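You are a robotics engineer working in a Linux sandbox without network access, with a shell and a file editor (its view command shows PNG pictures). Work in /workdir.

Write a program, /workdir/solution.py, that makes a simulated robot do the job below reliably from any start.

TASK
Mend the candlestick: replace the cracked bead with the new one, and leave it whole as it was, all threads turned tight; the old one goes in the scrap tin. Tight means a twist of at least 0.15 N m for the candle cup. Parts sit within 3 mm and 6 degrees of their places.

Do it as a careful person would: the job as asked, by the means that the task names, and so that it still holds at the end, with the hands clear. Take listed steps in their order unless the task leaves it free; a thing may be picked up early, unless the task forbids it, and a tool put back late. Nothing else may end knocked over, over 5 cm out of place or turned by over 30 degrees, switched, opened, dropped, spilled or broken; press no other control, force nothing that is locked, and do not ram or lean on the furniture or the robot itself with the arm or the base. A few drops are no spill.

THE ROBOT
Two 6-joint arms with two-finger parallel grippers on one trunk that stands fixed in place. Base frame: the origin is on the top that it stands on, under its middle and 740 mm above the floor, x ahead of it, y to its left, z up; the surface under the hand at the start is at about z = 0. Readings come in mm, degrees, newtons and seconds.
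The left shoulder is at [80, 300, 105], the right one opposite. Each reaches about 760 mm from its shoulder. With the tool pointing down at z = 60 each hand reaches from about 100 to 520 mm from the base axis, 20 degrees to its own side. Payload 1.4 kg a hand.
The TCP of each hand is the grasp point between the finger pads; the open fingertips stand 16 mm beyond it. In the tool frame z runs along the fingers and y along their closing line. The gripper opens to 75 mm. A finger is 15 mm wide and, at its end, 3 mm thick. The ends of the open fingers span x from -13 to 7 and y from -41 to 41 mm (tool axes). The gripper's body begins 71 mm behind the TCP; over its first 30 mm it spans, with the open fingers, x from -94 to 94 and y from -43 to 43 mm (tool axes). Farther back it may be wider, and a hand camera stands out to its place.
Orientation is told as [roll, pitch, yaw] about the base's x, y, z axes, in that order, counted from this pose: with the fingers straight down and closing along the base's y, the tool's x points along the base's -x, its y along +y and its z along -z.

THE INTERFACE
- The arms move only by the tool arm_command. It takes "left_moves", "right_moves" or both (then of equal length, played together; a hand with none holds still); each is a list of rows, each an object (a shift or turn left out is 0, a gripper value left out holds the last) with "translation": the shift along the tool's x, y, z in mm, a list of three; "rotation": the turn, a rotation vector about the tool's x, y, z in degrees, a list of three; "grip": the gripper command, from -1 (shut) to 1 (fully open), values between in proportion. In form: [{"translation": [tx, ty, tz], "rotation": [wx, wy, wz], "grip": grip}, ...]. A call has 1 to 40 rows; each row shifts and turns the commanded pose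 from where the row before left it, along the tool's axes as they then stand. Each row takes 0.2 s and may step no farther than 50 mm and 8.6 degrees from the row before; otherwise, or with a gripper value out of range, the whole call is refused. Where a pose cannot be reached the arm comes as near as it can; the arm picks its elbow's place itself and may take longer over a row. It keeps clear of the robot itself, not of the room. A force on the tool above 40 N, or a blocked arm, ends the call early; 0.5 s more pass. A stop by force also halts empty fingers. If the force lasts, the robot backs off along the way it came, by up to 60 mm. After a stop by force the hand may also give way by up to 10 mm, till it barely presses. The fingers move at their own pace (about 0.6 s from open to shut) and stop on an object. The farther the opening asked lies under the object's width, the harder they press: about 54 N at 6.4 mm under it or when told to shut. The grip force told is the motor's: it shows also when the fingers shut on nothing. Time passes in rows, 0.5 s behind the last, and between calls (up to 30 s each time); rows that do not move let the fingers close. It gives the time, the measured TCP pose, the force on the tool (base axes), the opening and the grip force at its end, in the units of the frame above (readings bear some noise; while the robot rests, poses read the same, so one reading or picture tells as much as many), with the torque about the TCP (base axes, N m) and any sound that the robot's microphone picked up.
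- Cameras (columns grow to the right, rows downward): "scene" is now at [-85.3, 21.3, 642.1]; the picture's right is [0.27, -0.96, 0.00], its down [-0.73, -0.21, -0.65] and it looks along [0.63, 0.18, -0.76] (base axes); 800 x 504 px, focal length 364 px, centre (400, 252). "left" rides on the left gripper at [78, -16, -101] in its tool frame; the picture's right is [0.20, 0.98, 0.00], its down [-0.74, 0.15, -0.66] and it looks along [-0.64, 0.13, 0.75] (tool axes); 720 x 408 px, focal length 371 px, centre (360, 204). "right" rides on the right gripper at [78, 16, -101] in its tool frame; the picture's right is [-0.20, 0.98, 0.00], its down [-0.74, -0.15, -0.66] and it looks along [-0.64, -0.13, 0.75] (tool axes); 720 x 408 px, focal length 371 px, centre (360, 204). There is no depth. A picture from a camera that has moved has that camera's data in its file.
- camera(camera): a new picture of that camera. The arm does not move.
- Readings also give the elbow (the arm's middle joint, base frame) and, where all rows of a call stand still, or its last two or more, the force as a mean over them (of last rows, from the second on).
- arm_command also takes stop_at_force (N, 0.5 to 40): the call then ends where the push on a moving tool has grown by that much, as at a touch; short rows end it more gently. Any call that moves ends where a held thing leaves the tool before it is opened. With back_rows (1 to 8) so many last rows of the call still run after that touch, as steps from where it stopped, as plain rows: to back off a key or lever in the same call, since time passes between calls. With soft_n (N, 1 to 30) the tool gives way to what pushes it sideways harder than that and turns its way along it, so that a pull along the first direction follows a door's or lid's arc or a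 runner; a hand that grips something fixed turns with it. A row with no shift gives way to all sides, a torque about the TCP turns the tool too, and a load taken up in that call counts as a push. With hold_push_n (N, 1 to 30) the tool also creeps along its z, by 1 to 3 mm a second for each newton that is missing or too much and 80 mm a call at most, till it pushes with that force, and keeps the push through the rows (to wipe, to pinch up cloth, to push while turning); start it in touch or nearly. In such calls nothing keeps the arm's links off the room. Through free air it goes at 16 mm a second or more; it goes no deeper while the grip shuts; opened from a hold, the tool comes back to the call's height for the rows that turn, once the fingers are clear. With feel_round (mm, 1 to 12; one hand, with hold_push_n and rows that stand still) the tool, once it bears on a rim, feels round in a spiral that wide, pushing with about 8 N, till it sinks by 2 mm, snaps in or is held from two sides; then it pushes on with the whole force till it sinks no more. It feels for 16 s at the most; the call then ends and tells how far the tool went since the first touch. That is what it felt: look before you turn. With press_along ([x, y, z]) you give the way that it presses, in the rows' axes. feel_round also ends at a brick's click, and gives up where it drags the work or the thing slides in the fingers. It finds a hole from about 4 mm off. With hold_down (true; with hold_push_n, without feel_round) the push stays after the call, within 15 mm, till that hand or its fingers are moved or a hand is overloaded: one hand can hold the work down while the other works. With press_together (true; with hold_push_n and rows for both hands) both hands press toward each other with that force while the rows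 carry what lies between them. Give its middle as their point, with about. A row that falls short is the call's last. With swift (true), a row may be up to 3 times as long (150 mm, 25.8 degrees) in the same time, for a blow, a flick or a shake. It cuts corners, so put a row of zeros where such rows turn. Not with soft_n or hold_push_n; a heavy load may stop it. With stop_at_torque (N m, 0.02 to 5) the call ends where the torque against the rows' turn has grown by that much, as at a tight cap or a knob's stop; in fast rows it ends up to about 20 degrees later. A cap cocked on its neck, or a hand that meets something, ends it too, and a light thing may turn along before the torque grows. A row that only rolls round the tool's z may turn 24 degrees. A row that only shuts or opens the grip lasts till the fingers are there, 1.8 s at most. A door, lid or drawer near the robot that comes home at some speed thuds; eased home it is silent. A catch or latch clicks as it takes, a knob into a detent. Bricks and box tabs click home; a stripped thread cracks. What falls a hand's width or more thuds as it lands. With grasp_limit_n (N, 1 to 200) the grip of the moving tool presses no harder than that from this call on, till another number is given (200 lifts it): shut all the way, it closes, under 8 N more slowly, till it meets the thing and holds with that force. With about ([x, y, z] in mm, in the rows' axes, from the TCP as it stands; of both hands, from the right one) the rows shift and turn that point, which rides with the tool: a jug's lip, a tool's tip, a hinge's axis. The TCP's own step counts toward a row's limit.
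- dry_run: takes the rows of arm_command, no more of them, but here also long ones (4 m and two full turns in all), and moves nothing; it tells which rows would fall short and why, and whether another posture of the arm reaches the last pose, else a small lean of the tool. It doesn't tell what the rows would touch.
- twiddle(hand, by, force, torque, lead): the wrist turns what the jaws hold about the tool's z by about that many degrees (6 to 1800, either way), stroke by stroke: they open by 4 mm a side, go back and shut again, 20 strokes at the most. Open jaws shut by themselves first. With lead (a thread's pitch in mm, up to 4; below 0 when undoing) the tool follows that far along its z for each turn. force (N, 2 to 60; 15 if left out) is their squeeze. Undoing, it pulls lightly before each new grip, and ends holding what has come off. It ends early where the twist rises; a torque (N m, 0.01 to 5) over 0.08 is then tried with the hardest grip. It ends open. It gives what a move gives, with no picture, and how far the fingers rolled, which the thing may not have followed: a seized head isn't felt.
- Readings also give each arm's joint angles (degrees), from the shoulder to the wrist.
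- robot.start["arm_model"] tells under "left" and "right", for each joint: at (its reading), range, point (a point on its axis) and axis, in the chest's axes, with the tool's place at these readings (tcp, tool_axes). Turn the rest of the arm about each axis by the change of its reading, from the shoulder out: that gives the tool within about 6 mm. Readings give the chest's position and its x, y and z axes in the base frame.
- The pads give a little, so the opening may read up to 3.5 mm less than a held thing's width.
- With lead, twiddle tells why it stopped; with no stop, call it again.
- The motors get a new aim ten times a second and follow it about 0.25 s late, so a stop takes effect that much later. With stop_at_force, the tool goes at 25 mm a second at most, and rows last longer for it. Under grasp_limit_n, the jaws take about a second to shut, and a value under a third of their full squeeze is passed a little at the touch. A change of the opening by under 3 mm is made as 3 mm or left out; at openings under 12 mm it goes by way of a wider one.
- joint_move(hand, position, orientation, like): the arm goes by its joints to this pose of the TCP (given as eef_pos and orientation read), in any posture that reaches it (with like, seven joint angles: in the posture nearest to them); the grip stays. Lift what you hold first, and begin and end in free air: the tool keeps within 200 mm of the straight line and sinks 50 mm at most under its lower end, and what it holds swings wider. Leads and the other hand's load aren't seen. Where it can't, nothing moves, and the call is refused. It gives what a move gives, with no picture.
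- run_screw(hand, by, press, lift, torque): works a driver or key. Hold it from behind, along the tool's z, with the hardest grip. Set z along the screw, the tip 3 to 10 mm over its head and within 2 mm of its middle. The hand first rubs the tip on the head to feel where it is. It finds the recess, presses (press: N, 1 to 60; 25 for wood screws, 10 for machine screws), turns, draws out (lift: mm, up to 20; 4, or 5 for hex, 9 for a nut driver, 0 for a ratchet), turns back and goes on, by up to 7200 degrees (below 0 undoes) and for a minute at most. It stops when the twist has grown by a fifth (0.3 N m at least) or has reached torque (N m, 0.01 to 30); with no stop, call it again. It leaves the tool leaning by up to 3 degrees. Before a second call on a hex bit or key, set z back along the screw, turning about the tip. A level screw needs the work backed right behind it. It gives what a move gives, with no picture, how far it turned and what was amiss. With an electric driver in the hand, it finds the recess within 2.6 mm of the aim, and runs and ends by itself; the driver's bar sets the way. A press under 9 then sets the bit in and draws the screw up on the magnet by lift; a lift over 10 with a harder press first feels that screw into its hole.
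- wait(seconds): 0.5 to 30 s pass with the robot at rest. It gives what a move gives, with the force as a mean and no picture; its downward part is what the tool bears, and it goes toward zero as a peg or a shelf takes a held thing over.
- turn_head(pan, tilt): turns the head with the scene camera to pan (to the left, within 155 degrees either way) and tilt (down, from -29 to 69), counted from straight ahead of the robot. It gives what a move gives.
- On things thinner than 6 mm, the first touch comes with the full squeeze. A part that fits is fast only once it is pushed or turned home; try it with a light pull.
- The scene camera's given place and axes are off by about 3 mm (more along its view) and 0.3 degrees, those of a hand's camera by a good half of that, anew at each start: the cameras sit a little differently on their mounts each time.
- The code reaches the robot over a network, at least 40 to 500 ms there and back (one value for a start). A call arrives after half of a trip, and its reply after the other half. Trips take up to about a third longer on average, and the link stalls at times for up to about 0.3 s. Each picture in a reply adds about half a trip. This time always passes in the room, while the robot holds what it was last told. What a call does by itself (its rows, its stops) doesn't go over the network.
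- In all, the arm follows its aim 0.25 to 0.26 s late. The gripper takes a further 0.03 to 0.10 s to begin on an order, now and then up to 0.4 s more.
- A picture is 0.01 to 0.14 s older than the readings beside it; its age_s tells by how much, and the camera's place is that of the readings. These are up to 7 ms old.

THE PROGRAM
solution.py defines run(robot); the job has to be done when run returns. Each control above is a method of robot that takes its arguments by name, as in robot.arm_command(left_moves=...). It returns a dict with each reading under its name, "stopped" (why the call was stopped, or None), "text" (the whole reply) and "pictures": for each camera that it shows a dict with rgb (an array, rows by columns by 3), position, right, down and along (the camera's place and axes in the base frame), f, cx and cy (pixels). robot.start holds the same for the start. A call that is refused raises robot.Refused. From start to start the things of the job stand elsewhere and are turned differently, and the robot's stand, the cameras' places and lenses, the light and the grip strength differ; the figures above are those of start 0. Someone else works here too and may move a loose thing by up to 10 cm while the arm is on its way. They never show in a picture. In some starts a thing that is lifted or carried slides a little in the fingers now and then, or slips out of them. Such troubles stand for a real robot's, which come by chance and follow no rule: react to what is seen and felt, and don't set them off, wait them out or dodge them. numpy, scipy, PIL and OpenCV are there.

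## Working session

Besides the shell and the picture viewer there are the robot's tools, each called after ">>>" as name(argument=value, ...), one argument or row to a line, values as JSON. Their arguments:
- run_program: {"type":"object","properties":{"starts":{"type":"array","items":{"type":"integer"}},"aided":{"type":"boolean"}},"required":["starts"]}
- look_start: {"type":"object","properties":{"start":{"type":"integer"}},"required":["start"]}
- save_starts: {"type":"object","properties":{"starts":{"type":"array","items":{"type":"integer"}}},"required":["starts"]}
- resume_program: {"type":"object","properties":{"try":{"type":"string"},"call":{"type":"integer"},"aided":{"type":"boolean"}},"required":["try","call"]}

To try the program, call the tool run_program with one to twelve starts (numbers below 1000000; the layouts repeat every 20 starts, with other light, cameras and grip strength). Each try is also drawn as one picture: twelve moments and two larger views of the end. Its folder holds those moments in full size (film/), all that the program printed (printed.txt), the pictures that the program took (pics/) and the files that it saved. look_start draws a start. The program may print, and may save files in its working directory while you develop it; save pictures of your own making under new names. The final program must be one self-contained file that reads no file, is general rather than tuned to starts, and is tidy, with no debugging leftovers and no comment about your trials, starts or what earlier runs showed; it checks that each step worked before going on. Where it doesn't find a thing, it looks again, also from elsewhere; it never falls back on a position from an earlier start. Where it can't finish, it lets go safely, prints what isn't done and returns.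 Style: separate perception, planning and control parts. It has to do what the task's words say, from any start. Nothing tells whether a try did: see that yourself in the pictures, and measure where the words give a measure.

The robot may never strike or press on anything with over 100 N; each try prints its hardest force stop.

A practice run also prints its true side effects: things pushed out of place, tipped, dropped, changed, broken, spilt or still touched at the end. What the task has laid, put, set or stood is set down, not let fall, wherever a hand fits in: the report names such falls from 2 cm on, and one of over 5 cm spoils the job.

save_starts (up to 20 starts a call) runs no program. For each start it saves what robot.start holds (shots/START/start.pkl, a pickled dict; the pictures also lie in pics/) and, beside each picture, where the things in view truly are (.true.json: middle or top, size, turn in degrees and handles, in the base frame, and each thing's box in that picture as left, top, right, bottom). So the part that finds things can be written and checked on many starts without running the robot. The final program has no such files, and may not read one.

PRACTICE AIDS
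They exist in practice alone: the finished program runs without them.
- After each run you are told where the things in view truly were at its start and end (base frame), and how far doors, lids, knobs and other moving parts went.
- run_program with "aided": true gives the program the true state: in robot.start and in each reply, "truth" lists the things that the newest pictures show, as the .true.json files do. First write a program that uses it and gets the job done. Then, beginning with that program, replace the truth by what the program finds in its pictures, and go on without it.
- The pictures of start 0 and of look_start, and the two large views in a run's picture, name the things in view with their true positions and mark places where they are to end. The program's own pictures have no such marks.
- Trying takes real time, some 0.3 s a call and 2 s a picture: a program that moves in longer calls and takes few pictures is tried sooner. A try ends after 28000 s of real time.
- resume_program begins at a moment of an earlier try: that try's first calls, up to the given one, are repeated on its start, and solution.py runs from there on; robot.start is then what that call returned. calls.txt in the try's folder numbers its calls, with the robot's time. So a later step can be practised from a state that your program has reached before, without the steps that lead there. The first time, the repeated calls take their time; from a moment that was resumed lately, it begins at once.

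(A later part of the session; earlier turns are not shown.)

```bash
cd /workdir; cat dev/src/50_planning.py dev/src/15_parts.py
```

```text
# ======================================================================================
# Planning: what stands where, and poses and routes that keep clear of it.
# ======================================================================================

GRASP_DEPTH = 9.0                                 # from the TCP toward the fingertips to a part's axis
FINGER_SPHERES = np.array([                       # tool x, distance from the pad, tool z, radius
    (-1, 1, 11, 5), (-10, 2, 2, 6), (1, 2, -1, 6), (-21, 4, -14, 9), (-3, 4, -16, 9), (-33, 8, -34, 12),
    (-16, 9, -33, 12), (0, 9, -33, 12), (-4, 17, -53, 15), (-30, 15, -54, 14), (-56, 10, -56, 11),
    (-80, 6, -59, 10)], float)
HAND_SPHERES = np.array([(x, y, -83, 14) for x in (-82, -44, -5) for y in (-34, -11, 11, 34)]
                        + [(-44, 0, -112, 36), (-44, 0, -160, 42), (20, 0, -104, 20), (50, 0, -106, 20)], float)
CAMERA_SPHERES = np.array([(86, -28, -110, 19), (86, -8, -110, 19)], float)
ROBOT_POSTS = [(0, 0, 50, 650), (60, 300, 60, 110), (60, -300, 60, 110), (60, 235, 45, 6), (60, -235, 45, 6)]


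@dataclass
class Layout:
    """What the robot knows of the table. Places and poses are those of the middles of undersides."""

    leaflet: np.ndarray
    tabletop: Tabletop
    threaded: list
    loose: dict
    stick: np.ndarray = None
    tin: Box = None
    pad: Box = None
    wall: float = 520.0                           # its y, to the left of the table
    cup_turns: float = 0.0                        # by which the cup has been unscrewed

    @property
    def cup_rise(self):
        return np.clip(self.cup_turns, 0, THREAD_TURNS) * THREAD_PITCH

    @property
    def profile(self):
        return stack_profile(self.threaded, self.cup_rise)

    @property
    def boxes(self):
        return [box for box in (self.tin, self.pad) if box]

    def seat(self, count):
        """The place of the part that has so many others under it on the rod."""
        return self.stick + (stack_height(MENDED[:count]) + self.cup_rise * (MENDED[count] is CUP)) * UP

    def floor_at(self, place):
        """The height of what a thing at this place lies on."""
        return max(box.floor * (box.outside(place) < 0) for box in self.boxes)

    def cup_grip(self, heading):
        """The pose in which the jaws hold the cup by its lip."""
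        return make_pose(self.stick + (stack_height(MENDED) - 3.5 + self.cup_rise) * UP, leaning(heading, 45))

    def posts(self, without=()):
        """The obstacles as upright cylinders: rows of x, y, radius and top."""
        posts = list(ROBOT_POSTS)
        if self.stick is not None:
            tiers = [(47, 7), (36, 14), (25, 20)]
            if "stack" not in without:
                tiers += [(14, stack_height([])), (ROD_RADIUS, ROD_TOP)]
                tiers += [(part.radius, stack_height(self.threaded[:n + 1])) for n, part in enumerate(self.threaded)]
            posts += [(*self.stick[:2], *tier) for tier in tiers]
        for part, pose in self.loose.items():
            if part not in without:
                upright, (x, y, z) = abs(pose[2, 2]) > 0.9, part.middle(pose)
                posts.append((x, y, part.radius, z + part.height / 2) if upright
                             else (x, y, np.hypot(part.radius, part.height / 2), z + part.radius))
        return np.array(posts, float)

    def gaps(self, points, without=()):
        """How far each point is from the nearest obstacle."""
        posts = self.posts(without)
        aside = np.linalg.norm(points[:, None, :2] - posts[:, :2], axis=2) - posts[:, 2]
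        gaps = np.hypot(np.maximum(aside, 0), np.maximum(points[:, None, 2] - posts[:, 3], 0)).min(axis=1)
        return np.min([gaps, *(box.gaps(points) for box in self.boxes if box not in without)], axis=0)


def arm_spheres(arm, pose, opening):
    """The hand with what it holds, the forearm and the upper arm, each as rows of x, y, z and radius."""
    pieces = [HAND_SPHERES, CAMERA_SPHERES * (1, arm.model.sign, 1, 1)]
    pieces += [(FINGER_SPHERES + (0, opening / 2, 0, 0)) * (1, side, 1, 1) for side in (-1, 1)]
    if arm.held:
        radius, height = arm.held.radius - 6, arm.held.height
        rims = [ahead(angle) * radius + z * UP for angle in range(0, 360, 45) for z in (6, height / 2, height - 6)]
        pieces.append(np.c_[apply(arm.hold, rims), np.full(len(rims), 6)])
    hand = np.vstack(pieces)
    hand[:, :3] = apply(pose, hand[:, :3])
    shoulder, elbow, hinge = arm.model.chain(arm.model.motors_for(pose))[2][1:4]
    return (hand, np.c_[np.linspace(elbow, hinge, 6), [58, 42, 42, 42, 42, 42]],
            np.c_[np.linspace(shoulder, elbow, 12), np.full(12, 37)])


def sphere_gaps(spheres, others):
    """How far each of the spheres is from the nearest of the others."""
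    return (cdist(spheres[:, :3], others[:, :3]) - others[:, 3]).min(axis=1) - spheres[:, 3]


def planned_hold(part, lean, tilt=0.0, turn=0.0):
    """The pose of a part in the tool's frame, when it is taken with this lean.

    It lies at this tilt, its top toward the hand's heading, or with a turn of 90 degrees toward one of the jaws.
    """
    pose, axes = part.posed(part.depth(tilt) * UP, tilt, turn), leaning(0, lean)
    point = part.middle(pose) if turn else apply(pose, part.grip_height * UP)
    return inverse(make_pose(at_height(point, max(point[2], 9)) - GRASP_DEPTH * axes[:, 2], axes)) @ pose


def as_gripped(part, pose, heading):
    """The tilt and the turn, as for planned_hold, into which jaws with this heading swivel a loose part."""
    across = pose[:3, 2] @ ahead(heading + 90)
    if abs(across) > 0.9:
        return tilt_of(pose), 90 * np.sign(across)
    return heading_of((pose[2, 2], pose[:3, 2] @ ahead(heading))), 0


def by_ends(hold):
    return abs(hold[1, 2]) > 0.7


def upright_lean(hold):
    """The lean of the fingers at which a part that is held in this way, not by its ends, is upright."""
    return -heading_of((-hold[2, 2], hold[0, 2]))


def jaw_span(part, hold):
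    return part.height if by_ends(hold) else 2 * part.radius


def jaw_opening(part, hold):
    return min(jaw_span(part, hold) + 22, 75)


def carrying(hold, place, heading):
    """The tool pose that puts a part, held in this way, upright at this place."""
    return make_pose(place, rot(2, heading)) @ inverse(hold)


def foot_press(stick, heading, out=24, height=19):
    """The pose in which the shut fingers, one above the other, bear on the dome of the foot."""
    axes = leaning(heading, 50) @ rot(2, 90)
    return make_pose(stick - out * ahead(heading) + height * UP - 16 * axes[:, 2], axes)


def backed_off(pose, back, up):
    return shifted(pose, up * UP - back * ahead(heading_of(pose[:3, 2])))


def off_rod(pose):
    """Where the hand waits before a grasp at the rod."""
    return backed_off(pose, 55, 12)


def off_table(pose):
    """Where the hand waits before a grasp on the table."""
    return pose @ make_pose(-60 * UP)


def way_between(first, last):
    return [first, *blend(first, last, 22, 90)]


class Planner:
    """Chooses poses and routes for one arm."""

    MARGIN, OTHER_ARM_MARGIN, WORKING_ARM_MARGIN = 15.0, 25.0, 45.0

    def __init__(self, arm, layout):
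        self.arm, self.other, self.layout = arm, arm.other, layout
        self.model = arm.model

    def bearing(self, place):
        return heading_of(place - self.model.base)

    def gaps(self, poses, opening, without=(), other_poses=()):
        """For each pose, the least gap (mm) between the arm and anything else.

        With "table" left out, the fingertips and what they hold may touch it, and brush what stands on it.
        """
        arms = [arm_spheres(self.arm, pose, opening) for pose in poses]
        spheres = np.vstack([piece for hand, forearm, _ in arms for piece in (hand, forearm)])
        local = apply(inverse(self.layout.leaflet), spheres[:, :3])
        outside = np.c_[np.abs(local[:, :2]) - LEAFLET_HALF_SIZE, -local[:, 2]]
        others = np.vstack([piece for pose in [self.other.pose, *other_poses]
                            for piece in arm_spheres(self.other, pose, self.other.opening)])
        margin = self.WORKING_ARM_MARGIN if other_poses else self.OTHER_ARM_MARGIN
        low, tips = "table" in without, ("table" in without) & (spheres[:, 3] <= 6)
        gaps = np.min([self.layout.gaps(spheres[:, :3], without) - spheres[:, 3] + 4 * low + 5 * tips,
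                       np.where(tips, np.inf, spheres[:, 2] - spheres[:, 3] + 5 * low),
                       np.linalg.norm(np.maximum(outside, 0), axis=1) - spheres[:, 3] + 9 * tips,
                       self.layout.wall - spheres[:, 1] - spheres[:, 3],
                       sphere_gaps(spheres, others) - margin], axis=0)
        to_itself = [sphere_gaps(hand, upper_arm).min() for hand, _, upper_arm in arms]
        return np.minimum(gaps.reshape(len(poses), -1).min(axis=1), to_itself)

    def room(self, poses, opening, without=(), other_poses=()):
        """The least gap at any of these poses; -inf where one of them is out of reach."""
        if min(self.model.slack(pose) for pose in poses) < 2 or any(map(self.arm.has_failed_at, poses)):
            return -np.inf
        return self.gaps(poses, opening, without, other_poses).min()

    def best_heading(self, place, poses_for, opening, without=(), offsets=range(-75, 76, 15), usual=0, drawback=None):
        """The heading, near the arm's own bearing, for which the given poses have the most room."""
        merits = {}
        for offset in offsets:
            heading = self.bearing(place) + offset
            room = self.room(poses_for(heading), opening, without)
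            if room > 8:
                merits[heading] = min(room, 25) - 0.1 * abs(offset - usual) - (drawback(heading) if drawback else 0)
        return max(merits, key=merits.get, default=None)

    def route(self, goal, opening):
        """Legs, each a list of poses, on the shortest clear way from where the hand is to the goal."""
        ends = [self.arm.goal_pose, goal]
        end_gaps = self.gaps(ends, opening)

        def clear(poses):
            away = cdist([pose[:3, 3] for pose in poses], [end[:3, 3] for end in ends])
            need = np.minimum((end_gaps - 1.5 + 0.15 * away).min(axis=1), self.MARGIN)
            return np.all(self.gaps(poses, opening) >= need)

        for count in (0, 30, 120):
            stops = ends + [pose for pose in self._stops(ends, count) if self.model.slack(pose) > 3 and clear([pose])]
            angles = np.array([self.model.motors_for(pose) for pose in stops])
            costs, legs = cdist(angles, angles) + 15, {}
            for _ in range(300):
                before = dijkstra(costs, indices=0, return_predecessors=True)[1]
                if before[1] < 0:
                    break
                path = [1]
                while path[0] != 0:
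                    path.insert(0, before[path[0]])
                for a, b in itertools.pairwise(path):
                    if (a, b) not in legs:
                        legs[a, b] = self.swing(stops[a], stops[b])
                        if not clear(legs[a, b]):
                            costs[a, b] = costs[b, a] = np.inf
                            break
                else:
                    return [legs[pair] for pair in itertools.pairwise(path)]
        return None

    def _stops(self, ends, count):
        """Poses by which a route may go: back from and above its ends, scattered ones, and some near the ends."""
        if count == 0:
            return []
        stops = [backed_off(end, back, up) @ make_pose(np.zeros(3), rot(1, -up / 10)) for end in ends
                 for back in (0, 45, 100) for up in (0, 45, 100, 170) if back or up]
        chance, bearings = np.random.default_rng(count), [self.bearing(end[:3, 3]) for end in ends]
        for _ in range(count):
            bearing = chance.uniform(min(bearings) - 30, max(bearings) + 30)
            place = at_height(self.model.base + chance.uniform(200, 400) * ahead(bearing), chance.uniform(90, 330))
            stops.append(make_pose(place, leaning(bearing + chance.uniform(-40, 40), chance.uniform(25, 65))))
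        for end in ends * (count // 2 - 15):
            stops.append(self.model.true_pose(self.model.motors_for(end) + chance.normal(0, chance.uniform(5, 25), 6)))
        return stops

    def swing(self, first, last):
        """Poses on the way that the joints take evenly, eased at both ends."""
        a, b = self.model.motors_for(first), self.model.motors_for(last)
        count = len(blend(first, last, 20, 4.5)) + 1
        shares = (1 - np.cos(np.pi * np.arange(1, count + 1) / count)) / 2
        return [self.model.true_pose(a + (b - a) * share) for share in shares]

    def look_pose(self, target, distance, headings, dips, without, other_poses=()):
        """The first pose with room in which the camera sees the target between the open fingers."""
        eye = self.model.mount[:3, 3]
        sighted = eye + distance * unit(Calibration.OPEN_FINGERTIPS.mean(axis=0) - eye)
        for heading, dip in itertools.product(headings, dips):
            axes = leaning(heading, 57 - dip)
            pose = make_pose(target - axes @ sighted, axes)
            line = np.linspace(apply(pose, eye), target, 20)[:-4]
            if (self.layout.gaps(line, without).min() > 15
                    and self.room([pose], 75, other_poses=other_poses) > 16):
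                return pose
        return None

    def look_poses(self, target, distance, dips, without):
        """Poses for two looks at the target, one from each side; the nearer comes first."""
        offsets = np.array([28, 42, 56, 70, 85, 18])
        poses = [self.look_pose(target, distance, self.bearing(target) + side * offsets, dips, without)
                 for side in (-1, 1)]
        if all(pose is None for pose in poses):
            poses = [self.look_pose(target, distance, [self.bearing(target)], dips, without)]
        return sorted((pose for pose in poses if pose is not None),
                      key=lambda pose: np.linalg.norm(pose[:3, 3] - self.arm.pose[:3, 3]))

    def watch_pose(self, working):
        """A pose in which the camera sees the rod's tip from the side, while the other hand has this pose there."""
        target = self.layout.stick + 150 * UP
        headings = self.bearing(target) + np.arange(-60, 61, 10)
        along = {heading: ahead(heading) @ ahead(heading_of(working[:3, 2])) for heading in headings}
        headings = sorted((h for h in headings if -0.88 < along[h] < 0.35), key=lambda h: abs(along[h] + 0.3))
        poses = (self.look_pose(target, distance, [heading], (12, 24, 2), ["stack"], [working])
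                 for heading in headings for distance in (240, 200, 280))
        return next((pose for pose in poses if pose is not None), None)

    def stroke(self):
        """The first and last heading of the widest turn of the cup that the hand has room for."""
        headings = self.bearing(self.layout.stick) + np.arange(-50, 51, 10)
        labels, count = ndimage.label([self.room([self.layout.cup_grip(h)], 55, ["stack"]) > 10 for h in headings])
        widest = headings[labels == np.bincount(labels)[1:].argmax() + 1] if count else []
        return (widest[0], widest[-1]) if len(widest) > 2 else None

    def overview_poses(self):
        """Poses from which the camera sees much of the table, from above."""
        poses = [self.high_pose(bearing, 280, 22) for bearing in (5, 40, -30, -60)]
        return [pose for pose in poses if self.room([pose], 75) > 15]

    def calibration_poses(self, chance):
        """Varied poses, from the arm's own side to the middle, that face the back of the table."""
        for y in np.linspace(330, 20, 10):
            while True:
                place = np.array([chance.uniform(220, 350), y * self.model.sign, chance.uniform(255, 320)])
                heading = heading_of(LEAFLET_ABOUT[:3, 3] - place) + chance.uniform(-25, 25)
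                pose = make_pose(place, leaning(heading, chance.uniform(25, 48)) @ rot(2, chance.uniform(-25, 25)))
                if self.model.slack(pose) > 4:
                    yield pose
                    break

    def high_pose(self, bearing, reach=230, lean=42):
        heading = bearing * self.model.sign
        return make_pose(at_height(self.model.base + reach * ahead(heading), 260), leaning(heading, lean))

    def table_grip(self, part):
        """The best way to take a loose part so that it can be put upright: its merit, heading and hold."""
        pose, grips = self.layout.loose[part], [(-np.inf, None, None)]
        place, bearing, upright = part.middle(pose), self.bearing(pose[:3, 3]), tilt_of(pose) <= 15
        first = bearing if upright else heading_of(pose[:3, 2])
        for heading in first + np.arange(0, 360, 15):
            tilt, turn = as_gripped(part, pose, heading)
            taken, offset = part.posed(place, tilt, heading + turn), abs((heading - bearing + 180) % 360 - 180)
            askew = np.degrees(np.arccos(min(taken[:3, 2] @ pose[:3, 2], 1)))
            if offset > 125 or askew > (70 if part.rests == BEAD_RESTS else 20):
                continue
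            for lean in [part.lean, 20, 0, -20, 65] if upright else range(-42, 67, 6):
                hold = planned_hold(part, lean, tilt, turn)
                tool, needed = taken @ inverse(hold), upright_lean(hold)
                room = self.room(way_between(tool, off_table(tool)), jaw_opening(part, hold), [part, "table"])
                unfit = 1.5 * max(needed - 42, -32 - needed, 0) if not turn else 120 + abs(lean - 20) / 5
                unfit = abs(lean - part.lean) if upright else min(unfit, 100 + unfit / 6)
                if room > 2:
                    grips.append((min(room, 25, 6 * room - 50) - offset / 10 - unfit - askew, heading, hold))
        return max(grips, key=lambda grip: grip[0])

    def parking_pose(self, part, hold):
        """A pose for the held part on a bare place, as nearly upright as the hand can put it, or None."""
        tilts = [tilt for tilt in sorted(range(-180, 181, 4), key=abs)
                 if -52 < upright_lean(hold) - tilt < 58 and np.abs(np.subtract(part.rests, abs(tilt))).min() < 14]
        levels = [(self._free_spots(part, spacing, lanes), room)
                  for spacing, room, lanes in [(50, 15, 1), (28, 12, 1), (24, 9, 0.75)]]
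        opening = jaw_opening(part, hold)
        for tilt, (spots, room) in itertools.product([87] if by_ends(hold) else tilts, levels):
            offsets = (0, 45, -45, 90, -90) if abs(tilt) < 14 else (180 * (tilt > 0), 90, -90, 135, -135, 45, -45)
            for offset, spot in itertools.product(offsets, spots):
                pose = part.posed(spot + part.depth(tilt) * UP, tilt, self.bearing(spot) + offset)
                tool = pose @ inverse(hold)
                if (self.room([tool], opening, ["table"]) > room
                        and self.room(way_between(tool, off_table(tool)), opening, ["table"]) > room):
                    return pose
        return None

    def _free_spots(self, part, spacing, lane_share):
        """Bare places, the nearest to the candlestick first, that leave room for all that is to come."""
        layout, base = self.layout, self.model.base
        spots = np.array([at_height(base + reach * ahead(bearing * self.model.sign), 0)
                          for reach in range(240, 500, 15) for bearing in range(-85, 95, 3)])
        free = (layout.gaps(spots) > part.radius + spacing) & layout.tabletop.are_bare(spots, part.radius + spacing)
        for place, toward, width, length in self._lanes(part):
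            way, offsets = unit(at_height(toward - place, 0)), spots - at_height(place, 0)
            aside = offsets - np.clip(offsets @ way, 0, length)[:, None] * way
            free &= np.linalg.norm(aside, axis=1) > lane_share * width + part.radius
        return sorted(spots[free], key=lambda spot: apart(spot, layout.stick) + 0.5 * apart(spot, base))

    def _lanes(self, part):
        """The ways to the things that are wanted before this part: place, shoulder, half width and length."""
        layout, bases = self.layout, (self.model.base, self.other.model.base)
        lanes = [(layout.stick, base, 100, 220) for base in bases]
        lanes += [(layout.tin.place, min(bases, key=lambda base: base[1]), 110, 160)]
        return lanes + [(pose[:3, 3], self.model.base, other.radius + 42, 180) for other, pose in layout.loose.items()
                        if other not in MENDED or part not in MENDED or MENDED.index(other) < MENDED.index(part)]
# ======================================================================================
# The candlestick: each piece is a turned shape, given as (radius, height) from below.
# ======================================================================================


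@dataclass(frozen=True, eq=False)
class Part:
    name: str
    flank: np.ndarray
    grip_height: float
    lean: float = 45.0            # of the fingers; a low part needs more, for the hand to clear the rod
    bore: float = 3.7             # radius of the opening in its top
    slide: float = 0.0            # the last bit of its way down the rod, which the hand does not carry it
    rests: tuple = (0, 90)        # the tilts at which it may lie on the table
    colour: str = "silver"

    @property
    def height(self):
        return self.flank[-1, 1]

    @property
    def radius(self):
        return self.flank[:, 0].max()

    @property
    def profile(self):
        return np.vstack([(3.7, 0), self.flank, (self.bore, self.height)])

    def middle(self, pose):
        return apply(pose, self.height / 2 * UP)

    def depth(self, tilt):
        """How far it reaches below its middle at this tilt."""
        sine, cosine = np.abs(np.sin(np.radians(tilt))), np.cos(np.radians(tilt))
        return np.max((self.flank - (0, self.height / 2)) @ (sine, -cosine))

    def posed(self, middle, tilt=0.0, heading=0.0):
        """Its pose with its middle here, and its top tilted toward the heading."""
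        return make_pose(middle, rot(2, heading) @ rot(1, tilt)) @ make_pose(-self.height / 2 * UP)


def bead_flank(radius, height, flat):
    angles = np.linspace(-1, 1, 9) * np.arccos(flat / radius)
    return np.c_[radius * np.cos(angles), height / 2 * (1 + np.sin(angles) / np.sin(angles[-1]))]


FOOT = np.array([(47, 0), (47, 4.5), (44, 7.5), (35, 13), (24, 18), (14, 22.5), (12, 25), (12, 33),
                 (13.5, 33.5), (13.5, 36)])
ROD_RADIUS, ROD_TOP = 3.0, 170.0
COLLAR_FLANK = np.array([(14, 0), (14, 12)])

BEAD_RESTS = (0, 40, 65, 90)
OLD_BEAD = Part("cracked bead", bead_flank(17.7, 28, 6), 16, lean=57, rests=BEAD_RESTS, colour="green")
NEW_BEAD = Part("new bead", OLD_BEAD.flank, 16, lean=49, slide=11, rests=BEAD_RESTS, colour="green")
LOWER_COLLAR = Part("lower collar", COLLAR_FLANK, 12)
BALUSTER = Part("baluster", np.array([(11.5, 0), (11.5, 3), (8, 6), (9.2, 12), (13, 22), (14.9, 29), (14.5, 34),
                                      (12.5, 38), (10, 40)]), 32, rests=(0, 84, 180))
UPPER_COLLAR = Part("upper collar", COLLAR_FLANK, 12)
RED_BEAD = Part("red bead", bead_flank(13, 20, 4.5), 13.5, rests=BEAD_RESTS, colour="red")
DRIP_PAN = Part("drip pan", np.array([(11, 0), (12, 3), (27, 7.5), (27, 13.5)]), 13, rests=(0, 25, 75, 180))
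CUP = Part("candle cup", np.array([(11, 0), (11.5, 3), (14.8, 7.5), (14.8, 32), (17, 35), (17, 37.5)]), 34,
           bore=11.5, slide=4, rests=(0, 84, 180))
ABOVE_BEAD = [LOWER_COLLAR, BALUSTER, UPPER_COLLAR, RED_BEAD, DRIP_PAN]
AS_FOUND, MENDED = [OLD_BEAD, *ABOVE_BEAD, CUP], [NEW_BEAD, *ABOVE_BEAD, CUP]
THREAD_TURNS, THREAD_PITCH = 4, 1.0


def stack_height(parts):
    """Height above the table of the top of these parts, threaded on the foot in this order."""
    return FOOT[-1, 1] + sum(part.height for part in parts)


def upper_end(profile, height=128.0):
    first = np.argmax(profile[:, 1] > height)
    radius = np.interp(height, profile[first - 1:first + 1, 1], profile[first - 1:first + 1, 0])
    return np.vstack([(radius, height), profile[first:]])


def stack_profile(parts, cup_rise=0.0):
    pieces = [FOOT] + [part.flank + (0, stack_height(parts[:n]) + cup_rise * (part is CUP))
                       for n, part in enumerate(parts)]
    top = pieces[-1][-1, 1]
    rod = [(ROD_RADIUS, top), (ROD_RADIUS, ROD_TOP - 1.5), (ROD_RADIUS - 1.5, ROD_TOP), (0, ROD_TOP)]
    return np.vstack(pieces + [[(CUP.bore, top)] if CUP in parts else rod])


@dataclass(frozen=True, eq=False)
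class Box:
    """The tin or the pad: its outer size, the height of its floor, and where it stands."""

    size: tuple
    floor: float
    place: np.ndarray = None
    heading: float = 0.0

    def outside(self, points):
        """The level distance of each point from its sides; below 0 within them."""
        beyond = np.abs((points - self.place) @ rot(2, self.heading))[..., :2] - np.divide(self.size[:2], 2)
        return np.linalg.norm(np.maximum(beyond, 0), axis=-1) + np.minimum(beyond.max(axis=-1), 0)

    def gaps(self, points):
        outside, (to_floor, to_top) = self.outside(points), np.maximum(points[:, 2] - [[self.floor], [self.size[2]]], 0)
        return np.minimum(np.hypot(np.maximum(outside, 0), to_floor),
                          np.hypot(np.maximum(np.abs(outside + 2) - 2, 0), to_top))


TIN, PAD = Box((110, 90, 28), 4), Box((90, 90, 8), 8)
```

>>> run_program(
  starts=[41,42,35,36],
  aided=true,
)

```text
start 41: the program ran to its end; ended at 1234 s after 591 calls; force stops 0; side effects: none; picture: runs/044_start41/film.png
truly, at the start (base frame, mm): candlestick foot middle [226.0, -52.0, 85.0], turned -103.0 degrees; new bead middle [277.0, 211.0, 22.0], turned -92.0 degrees; silver collar middle [226.0, -52.0, 70.0], turned -103.0 degrees; silver baluster middle [226.0, -52.0, 96.0], turned -103.0 degrees; silver collar middle [226.0, -52.0, 122.0], turned -103.0 degrees; drip pan middle [226.0, -52.0, 155.0], turned -103.0 degrees; candle cup middle [226.0, -52.0, 180.0], turned -103.0 degrees; cracked bead middle [226.0, -52.0, 50.0], turned -103.0 degrees; stick tin top [285.0, -207.0, 4.0], turned -70.0 degrees; scrap tin middle [285.0, -207.0, 14.0], turned -70.0 degrees; black bead pad middle [277.0, 211.0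, 4.0], turned -92.0 degrees; candlestick leaflet middle [518.0, -7.0, 133.0], turned -80.0 degrees
truly, at the end (base frame, mm): candlestick foot middle [227.0, -53.0, 85.0], turned -98.0 degrees; new bead middle [226.0, -54.0, 50.0], turned -175.0 degrees; silver collar middle [227.0, -53.0, 70.0], turned -102.0 degrees; silver baluster middle [226.0, -54.0, 96.0], turned -111.0 degrees; silver collar middle [226.0, -54.0, 122.0], turned -101.0 degrees; jasper bead middle [227.0, -54.0, 138.0], turned -102.0 degrees; drip pan middle [227.0, -53.0, 155.0], turned -101.0 degrees; candle cup middle [227.0, -53.0, 180.0], turned -143.0 degrees; cracked bead middle [274.0, -207.0, 18.0], turned 146.0 degrees; stick tin top [285.0, -207.0, 4.0], turned -70.0 degrees; black bead pad middle [277.0, 211.0, 4.0], turned -92.0 degrees; scrap tin middle [285.0, -207.0, 14.0], turned -70.0 degrees
578 CUP -0.17 -45.0 from 2.0
591 The candlestick is mended, and the cracked bead is in the scrap tin.
591 END 591 1233.2 113 cpu 57

start 42: the program ran to its end; ended at 1502 s after 616 calls; force stops 0; side effects: none; picture: runs/044_start42/film.png
truly, at the start (base frame, mm): candlestick foot middle [193.0, 152.0, 85.0], turned -61.0 degrees; new bead middle [256.0, 341.0, 22.0], turned -85.0 degrees; silver collar middle [193.0, 152.0, 70.0], turned -61.0 degrees; silver baluster middle [193.0, 152.0, 96.0], turned -61.0 degrees; silver collar middle [193.0, 152.0, 122.0], turned -61.0 degrees; drip pan middle [193.0, 152.0, 155.0], turned -61.0 degrees; candle cup middle [193.0, 152.0, 180.0], turned -61.0 degrees; cracked bead middle [193.0, 152.0, 50.0], turned -61.0 degrees; stick tin top [332.0, -65.0, 4.0], turned -66.0 degrees; black bead pad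 middle [256.0, 341.0, 4.0], turned -85.0 degrees; candlestick leaflet middle [553.0, 174.0, 133.0], turned -98.0 degrees; scrap tin middle [332.0, -65.0, 14.0], turned -66.0 degrees
truly, at the end (base frame, mm): candlestick foot middle [197.0, 149.0, 85.0], turned -52.0 degrees; new bead middle [197.0, 149.0, 50.0], turned -114.0 degrees; silver collar middle [197.0, 149.0, 70.0], turned 28.0 degrees; silver baluster middle [197.0, 149.0, 96.0], turned -108.0 degrees; silver collar middle [197.0, 148.0, 122.0], turned -73.0 degrees; jasper bead middle [197.0, 148.0, 138.0], turned -90.0 degrees; drip pan middle [197.0, 149.0, 155.0], turned -39.0 degrees; candle cup middle [197.0, 149.0, 180.0], turned -107.0 degrees; cracked bead middle [323.0, -67.0, 18.0], turned -94.0 degrees; stick tin top [332.0, -65.0, 4.0], turned -66.0 degrees; black bead pad middle [256.0, 341.0, 4.0], turned -85.0 degrees; candlestick leaflet middle [553.0, 174.0, 133.0], turned -98.0 degrees
348    >> MOVED silver baluster [235.0, 558.0, 20.0] [187.0, 507.0, 20.0] 0
349 Trouble: the baluster is not where it was.
606 CUP -0.15 -55.0 from -6.0
616 The candlestick is mended, and the cracked bead is in the scrap tin.
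616 END 616 1500.6 125 cpu 70

start 35: the program ran to its end; ended at 1831 s after 843 calls; force stops 0; side effects: none; picture: runs/044_start35/film.png
truly, at the start (base frame, mm): candlestick foot middle [179.0, 0.0, 85.0], turned -147.0 degrees; new bead middle [299.0, 230.0, 22.0], turned -93.0 degrees; silver collar middle [179.0, 0.0, 70.0], turned -147.0 degrees; silver baluster middle [179.0, 0.0, 96.0], turned -147.0 degrees; silver collar middle [179.0, 0.0, 122.0], turned -147.0 degrees; drip pan middle [179.0, 0.0, 155.0], turned -147.0 degrees; candle cup middle [179.0, 0.0, 180.0], turned -147.0 degrees; cracked bead middle [179.0, 0.0, 50.0], turned -147.0 degrees; stick tin top [313.0, -180.0, 4.0], turned -76.0 degrees; black bead pad middle [299.0, 230.0, 4.0], turned -93.0 degrees; scrap tin middle [313.0, -180.0, 14.0], turned -76.0 degrees; candlestick leaflet middle [597.0, 31.0, 133.0], turned -99.0 degrees
truly, at the end (base frame, mm): candlestick foot middle [178.0, -1.0, 85.0], turned -146.0 degrees; new bead middle [179.0, -1.0, 50.0], turned 169.0 degrees; silver collar middle [179.0, -2.0, 70.0], turned -141.0 degrees; silver baluster middle [179.0, -1.0, 96.0], turned -144.0 degrees; silver collar middle [179.0, -1.0, 122.0], turned -161.0 degrees; jasper bead middle [179.0, -1.0, 138.0], turned -146.0 degrees; drip pan middle [179.0, -1.0, 155.0], turned -146.0 degrees; candle cup middle [178.0, -1.0, 180.0], turned -179.0 degrees; cracked bead middle [309.0, -173.0, 21.0], turned 133.0 degrees; stick tin top [313.0, -180.0, 4.0], turned -76.0 degrees; black bead pad middle [300.0, 230.0, 4.0], turned -93.0 degrees; scrap tin middle [313.0, -180.0, 14.0], turned -76.0 degrees
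317 Trouble: the lower collar did not find the rod.
358 Trouble: the lower collar did not find the rod.
397 Trouble: the lower collar did not find the rod.
439 Trouble: the lower collar did not find the rod.
487 Trouble: the lower collar did not find the rod.
831 CUP -0.15 -33.0 from 20.0
843 The candlestick is mended, and the cracked bead is in the scrap tin.
843 END 843 1829.9 173 cpu 79

start 36: the program ran to its end; ended at 1604 s after 744 calls; force stops 0; side effects: none; picture: runs/044_start36/film.png
truly, at the start (base frame, mm): candlestick foot middle [384.0, 106.0, 85.0], turned -93.0 degrees; new bead middle [304.0, 286.0, 22.0], turned -90.0 degrees; silver collar middle [384.0, 106.0, 70.0], turned -93.0 degrees; silver baluster middle [384.0, 106.0, 96.0], turned -93.0 degrees; silver collar middle [384.0, 106.0, 122.0], turned -93.0 degrees; drip pan middle [384.0, 106.0, 155.0], turned -93.0 degrees; candle cup middle [384.0, 106.0, 180.0], turned -93.0 degrees; cracked bead middle [384.0, 106.0, 50.0], turned -93.0 degrees; stick tin top [317.0, -98.0, 4.0], turned -97.0 degrees; black bead pad middle [304.0, 286.0, 4.0], turned -90.0 degrees; scrap tin middle [317.0, -98.0, 14.0], turned -97.0 degrees; candlestick leaflet middle [594.0, 30.0, 133.0], turned -98.0 degrees
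truly, at the end (base frame, mm): candlestick foot middle [383.0, 106.0, 85.0], turned -91.0 degrees; new bead middle [384.0, 106.0, 50.0], turned -163.0 degrees; silver collar middle [384.0, 106.0, 70.0], turned -93.0 degrees; silver baluster middle [384.0, 106.0, 96.0], turned -93.0 degrees; silver collar middle [384.0, 106.0, 122.0], turned -93.0 degrees; jasper bead middle [384.0, 106.0, 138.0], turned -80.0 degrees; drip pan middle [384.0, 105.0, 155.0], turned -78.0 degrees; candle cup middle [383.0, 106.0, 180.0], turned -105.0 degrees; cracked bead middle [309.0, -103.0, 18.0], turned -98.0 degrees; stick tin top [317.0, -98.0, 4.0], turned -97.0 degrees; black bead pad middle [305.0, 285.0, 4.0], turned -90.0 degrees; scrap tin middle [317.0, -98.0, 14.0], turned -97.0 degrees
213    >> MOVED candle cup [435.0, 215.0, 19.0] [381.0, 184.0, 19.0] 0
380 SLIP [] [141.1, -24.9, 31.5] []
380 Trouble: stopped in row 1 (left hand): the held thing left the tool.
395 SLIP [] [138.5, -20.3, 30.3] []
395 Trouble: stopped in row 1 (left hand): the held thing left the tool.
410 Trouble: the jaws missed the red bead.
425 Trouble: the jaws missed the red bead.
440 SLIP [] [134.0, -7.6, 31.4] []
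440 Trouble: stopped in row 1 (left hand): the held thing left the tool.
455 SLIP [] [133.0, -6.3, 31.3] []
455 Trouble: stopped in row 1 (left hand): the held thing left the tool.
470 Trouble: the jaws missed the red bead.
543 Trouble: the candle cup is not where it was.
591 Trouble: the candle cup did not find the rod.
733 CUP -0.19 -14.0 from 43.0
744 The candlestick is mended, and the cracked bead is in the scrap tin.
744 END 744 1603.1 157 cpu 87
```

```bash
cd /workdir; cat dev/lg.sh; cat dev/exp/harness.py; awk '$1>=355 && $1<=490' runs/044_start36/log.txt | cut -c1-220 | head -120
```

```text
#!/bin/bash
# lg.sh RUN [pattern]: compact log
grep -E "^\[|Trouble|>>|!!|passes|offset${2:+|$2}" /workdir/runs/$1/log.txt | cut -c1-150 | awk '/^\[/{l=$0; next} {if(l)print l; l=""; print}'


# ---- development harness
import pickle, time, sys, traceback, functools
np.set_printoptions(suppress=True, linewidth=220, precision=1)
REC = {'fits': [], 'states': {}, 'views': []}
RESUME = None
import builtins
LOG = open('log.txt', 'w')
def print(*a, **k):
    t = ' '.join(str(x) for x in a).replace('; the commanded pose is now the measured one', '').replace('array', ''); LOG.write(t + '\n'); LOG.flush()
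    if not t.startswith((' ', '[')) or t.startswith('   >> MOVED'): builtins.print(SPY.n, t[-500:])
#RESUME#
PARTS = {p.name: p for p in AS_FOUND + [NEW_BEAD]}
TRUE = {'lower collar': 'silver collar', 'upper collar': 'silver collar', 'baluster': 'silver baluster', 'red bead': 'jasper bead'}
class Spy:
    def __init__(s, robot): s.r = robot; s.start = robot.start; s.Refused = robot.Refused; s.n = 0; s.pics = 0; s.t = 0; s.seen = {}; s.tw = 0; s.tws = []; s.feel = None; s.tcps = [robot.start['left_eef_pos'], robot.start['right_eef_pos']]
    def __getattr__(s, name):
        def call(**kw):
            r = getattr(s.r, name)(**kw); s.n += 1; s.t = r.get('time', s.t)
            if r.get('stopped') or r.get('sound'): print('   !!', s.n, s.t, r.get('stopped'), r.get('sound'), 'twist', r['left_wrist_torque'][2], 'w', r['left_grip_width'], r['right_grip_width'], 'yaw', r['left_orientation'][2])
            if 'left the tool' in (r.get('stopped') or ''):
                h = [TRUE.get(a.held.name, a.held.name) for a in MENDER.arms if a.held]; print('SLIP', h, r['left_eef_pos'], [(t['centre'], t['tilt']) for t in r.get('truth') or [] if t['name'] in h])
            if 'out of reach' in r.get('text', ''): print('   !! REACH', s.n, [l for l in r['text'].split(chr(10)) if 'out of reach' in l], r['left_eef_pos'], r['right_eef_pos'])
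            for t in r.get('truth') or []:
                if t['name'] == 'candlestick foot':
                    old = s.seen.setdefault('f', t['centre'])
                    if apart(old, t['centre']) > 1.5 or t['tilt'] > 1: print('   >> foot', s.n, old, t['centre'], t['tilt']); s.seen['f'] = t['centre']
            s.truth = r.get('truth') or []
            if name == 'arm_command': s.tws.append(r['left_wrist_torque'][2])
            if len(kw.get('left_moves') or []) > 5 and r['left_grip_width'] < 45: s.tw = r['left_wrist_torque'][2]
            if getattr(s, 'feel', None) is not None and name == 'arm_command':
                ts = {t['name']: t for t in s.truth if 'centre' in t}; a = MENDER.left; c, ft = max([t for t in s.truth if a.held and t['name'] == TRUE.get(a.held.name, a.held.name)], key=lambda t: t['centre'][2], default=None), ts.get('candlestick foot')
                P = a.model.true_pose(a.model.solve(read_tool_pose(r, 'left')))
                print('   feel', (P - s.feel)[:3, 3], 'goal', (a.goal_pose - s.feel)[:2, 3], r['left_wrist_force'], c and ft and (np.subtract(c['centre'], ft['centre']) - (0, 0, 85 + a.held.height / 2), c['tilt'], ft['tilt']))
            if name == 'camera':
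                s.pics += 1
                for p in r['pictures'].values(): p['n'] = s.pics; p['truth'] = r.get('truth') or []
            tcps = [r.get(k + '_eef_pos') for k in ('left', 'right')] if 'left_eef_pos' in r else s.tcps
            held = [TRUE.get(a.held.name, a.held.name) for a in MENDER.arms if a.held] if 'MENDER' in globals() else []
            for t in s.truth:
                if 'centre' not in t or t['name'] in ('silver collar', 'stick tin'): continue
                old, was = s.seen.get(t['name'], (t['centre'], None))
                near = t['name'] in held or min(np.linalg.norm(np.subtract(p, t['centre'])) for p in tcps + s.tcps) < 70
                if np.linalg.norm(np.subtract(old, t['centre'])) > 8 and not near and not was and not (t['centre'][2] > 40 and 'foot' not in t['name']): print('   >> MOVED', t['name'], old, t['centre'], t.get('tilt'))
                s.seen[t['name']] = (t['centre'], near)
            s.tcps = tcps
            return r
        return call
_vi = View.__init__
def _view_init(s, picture, pose=None):
    _vi(s, picture, pose); s.n = picture.get('n'); s.truth = picture.get('truth', [])
    if pose is not None: REC['views'].append((s.n, s.pose, s.focal, s.centre, None, s.truth))
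View.__init__ = _view_init
def _log(who, profile, pose, edges, P, sc, reach, tilt):
    foot = profile[-1, 1] > 100
    mid = apply(P, [0, 0, (85 if foot else profile[-1, 1] / 2)])
    ts = [t for e in edges for t in e.view.truth if 'centre' in t and foot == ('foot' in t['name']) and t['name'] not in ('black bead pad', 'scrap tin')]
    t = min(ts, key=lambda t: np.linalg.norm(mid - t['centre'])) if ts else None
    d = inverse(pose) @ P
    if who != 'find_rod' or reach[0] < 6: print(f"   {who} #{[e.view.n for e in edges]} {sc:.2f} at {P[:3,3]} d {P[:3,3]-pose[:3,3]}", t and f"| {t['name']} err {mid - t['centre']} t{t.get('tilt')} y{t.get('yaw')}")
    REC['fits'].append(dict(who=who, profile=profile, guess=pose, pose=P, score=sc, truth=t, reach=reach, tilt=tilt,
        arms=[(a.pose, a.opening, a.held and a.held.name, a.hold) for a in MENDER.arms], threaded=[p.name for p in MENDER.layout.threaded],
        views=[(e.view.n, e.view.pose, e.view.focal, e.view.centre, np.packbits(e.hidden), e.view.truth) for e in edges]))
_fit, _sight, _lying, _changed = fit_outline, sight, find_lying, changed_places
def fit_outline(profile, pose, edges, reach, *a, **kw):
    tilt = 0; P, sc = _fit(profile, pose, edges, reach, *a, **kw); who = sys._getframe(1).f_code.co_name
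    if 'finest' not in kw and not a: _log(who, profile, pose, edges, P, sc, reach, tilt)
    return P, sc
def sight(profile, pose, edges, reach, **kw):
    tilt = 0; P, sc = _sight(profile, pose, edges, reach, **kw); _log(sys._getframe(1).f_code.co_name, profile, pose, [edges], P, sc, reach, tilt)
    return P, sc
def find_lying(part, middle, edges, floor):
    t0 = time.process_time(); P, sc = _lying(part, middle, edges, floor)
    _log(f'lying {part.name} tilt {tilt_of(P):.0f} h {heading_of(P[:3, 2]):.0f} ({time.process_time() - t0:.1f}s)', part.profile, part.posed(middle), edges, P, sc, (0,), part.name)
    return P, sc
def changed_places(before, edges, pad):
    r = _changed(before, edges, pad); print('   changed', before.n, edges.view.n, [p[:2].round() for p in r[:14]]); return r
_box = fit_box
def fit_box(box, near, edges):
    b = _box(box, near, edges); t = [t for t in edges.view.truth if t['name'] == ('scrap tin' if box is TIN else 'black bead pad')]
    print('   box', b.size, b.place, b.heading, t and ((b.place - t[0]['centre'])[:2], (b.heading - t[0]['yaw'] + 45) % (180 if box is TIN else 90) - 45)); return b
def _plain(x):
    if isinstance(x, Part): return ('PART', x.name)
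    if isinstance(x, Box): return ('BOX', vars(x))
    if isinstance(x, list): return [_plain(v) for v in x]
    if isinstance(x, dict): return {_plain(k): _plain(v) for k, v in x.items()}
    return copy.deepcopy(x)
def _rich(x):
    if isinstance(x, tuple) and x[:1] == ('PART',): return PARTS[x[1]]
    if isinstance(x, tuple) and x[:1] == ('BOX',): return Box(**x[1])
    if isinstance(x, list): return [_rich(v) for v in x]
    if isinstance(x, dict): return {_rich(k): _rich(v) for k, v in x.items()}
    return x
def _holders(M):
    c = M.scout.calibration
    return dict(M=M, S=M.scout, lay=M.layout, T=M.layout.tabletop, L=M.left, R=M.right, KL=M.left.model, KR=M.right.model, scene=c.scene, C=c)
def _snapshot(M):
    ok = (np.ndarray, bool, int, float, type(None), Part, Box, np.floating, np.bool_)
    def good(v): return isinstance(v, ok) or (isinstance(v, list) and all(map(good, v))) or (isinstance(v, dict) and all(isinstance(k, (Part, str)) for k in v) and all(map(good, v.values())))
    return {n: {k: _plain(v) for k, v in vars(o).items() if good(v) and k not in ('rgb', 'points', 'reply')} for n, o in _holders(M).items()}
def _trace(cls, names):
    for n in names:
        def wrap(f, n=n):
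            @functools.wraps(f)
            def g(s, *a, **k):
                if n == 'next_step':
                    if s.calibrated: REC['states'][SPY.n] = _snapshot(s)
                    if s.scout.first_views: REC['first'] = [vars(v) for v in s.scout.first_views]
                    return f(s, *a, **k)
                n0 = SPY.n
                if n not in ('locate_at_tip', '_close_on', '_regrip_cup'): print(f"[{SPY.n} {SPY.t:.0f}s] {n}", *[getattr(x, 'name', None) or getattr(x, 'side', '') for x in a], *[x.held.name for x in a if getattr(x, 'held', None)], flush=True)
                if n == '_feel_for_hole': SPY.feel = a[1]
                try: r = f(s, *a, **k)
                finally: SPY.feel = None
                if n == '_feel_for_hole': print('   passes', SPY.n - n0 - 1, (a[0].pose - a[1])[:3, 3])
                if n == '_close_on': print('   width', a[0].opening - 2 * a[1].radius)
                if n == 'locate_at_tip':
                    ts = [t for t in SPY.truth if 'centre' in t]; foot = [t for t in ts if 'foot' in t['name']]; h = max([t for t in ts if t['name'] == TRUE.get(a[0].held.name, a[0].held.name)], key=lambda t: t['centre'][2], default=None)
                    print('   offset', r[1][:3, 3] - r[0] - 170 * UP, foot and h and ('true', np.subtract(h['centre'], foot[0]['centre'])[:2], h['centre'][2] - a[0].held.height / 2 - 170, h['tilt']), 'hold', apply(inverse(a[0].pose) @ r[1], a[0].held.grip_height * UP))
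                if n == '_regrip_cup':
                    ts = {t['name']: t for t in SPY.truth if 'centre' in t}; c, ft = ts.get('candle cup'), ts.get('candlestick foot')
                    print('   cup', round(s.layout.cup_turns, 2), c and (c['yaw'], c['centre'][2]), ft and ft['yaw'], c and ft and (c['yaw'] - ft['yaw'] + 180) % 360 - 180, 'twist', SPY.tw)
                if n == '_release_cup':
                    ts = {t['name']: t for t in SPY.truth if 'centre' in t}; c, ft = ts.get('candle cup'), ts.get('candlestick foot')
                    print('CUP', round(s.layout.cup_turns, 2), c and ft and (c['yaw'] - ft['yaw'] + 180) % 360 - 180, 'from', REC.get('rel0'))
                if n == '_regrip_cup' and s.layout.cup_turns == 4: REC['rel0'] = c and ft and (c['yaw'] - ft['yaw'] + 180) % 360 - 180
                if n in ('finds_on_rod', 'finds_in_tin'): print('   ->', r)
                if n == '_turn_home': print('   home', r, SPY.n - n0 - 3, SPY.tws[-(SPY.n - n0 - 3):])
                if n == 'calibrate': c = s.calibration; print('  ', c.errors, c.leaflet[:3, 3])
                return r
            return g
        if hasattr(cls, n): setattr(cls, n, wrap(getattr(cls, n)))
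_trace(Mender, [n for n in vars(Mender) if callable(getattr(Mender, n)) and n[0] != '_'] + ['_feel_for_hole', '_hold_foot', '_close_on', '_regrip_cup', '_release_cup', '_turn_home'])
_trace(Scout, ['calibrate', 'survey', '_search_stick', '_search_new_bead', 'find_on_table', 'finds_on_rod', 'finds_in_tin', 'locate_at_tip'])
def run(robot):
    global SPY, MENDER; SPY = Spy(robot); t0 = time.process_time()
    try:
        if RESUME:
            old = pickle.load(open(f'/workdir/runs/{RESUME[0]}/log.pkl', 'rb')); SPY.start = {**old['start'], **{k: v for k, v in robot.start.items() if k != 'pictures'}}; SPY.n = RESUME[1]
            REC['start'] = old['start']; MENDER = M = Mender(SPY)
            M.scout.calibration = Calibration({a.side: a.model for a in M.arms}, SPY.start['pictures']['scene'])
            for n, o in _holders(M).items(): vars(o).update(_rich(old['states'][RESUME[1]][n]))
            M.scout.first_views = []
            for d in old.get('first', []): v = View.__new__(View); vars(v).update(d); M.scout.first_views.append(v)
            (RESUME[2] if len(RESUME) > 2 else Mender.mend)(M)
        else:
            REC['start'] = {k: v for k, v in robot.start.items()}; MENDER = Mender(SPY); MENDER.mend()
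    except Exception: print('CRASH ' + traceback.format_exc()[-900:])
    print('END', SPY.n, SPY.t, SPY.pics, 'cpu', round(time.process_time() - t0)); pickle.dump(REC, open('log.pkl', 'wb'))
```

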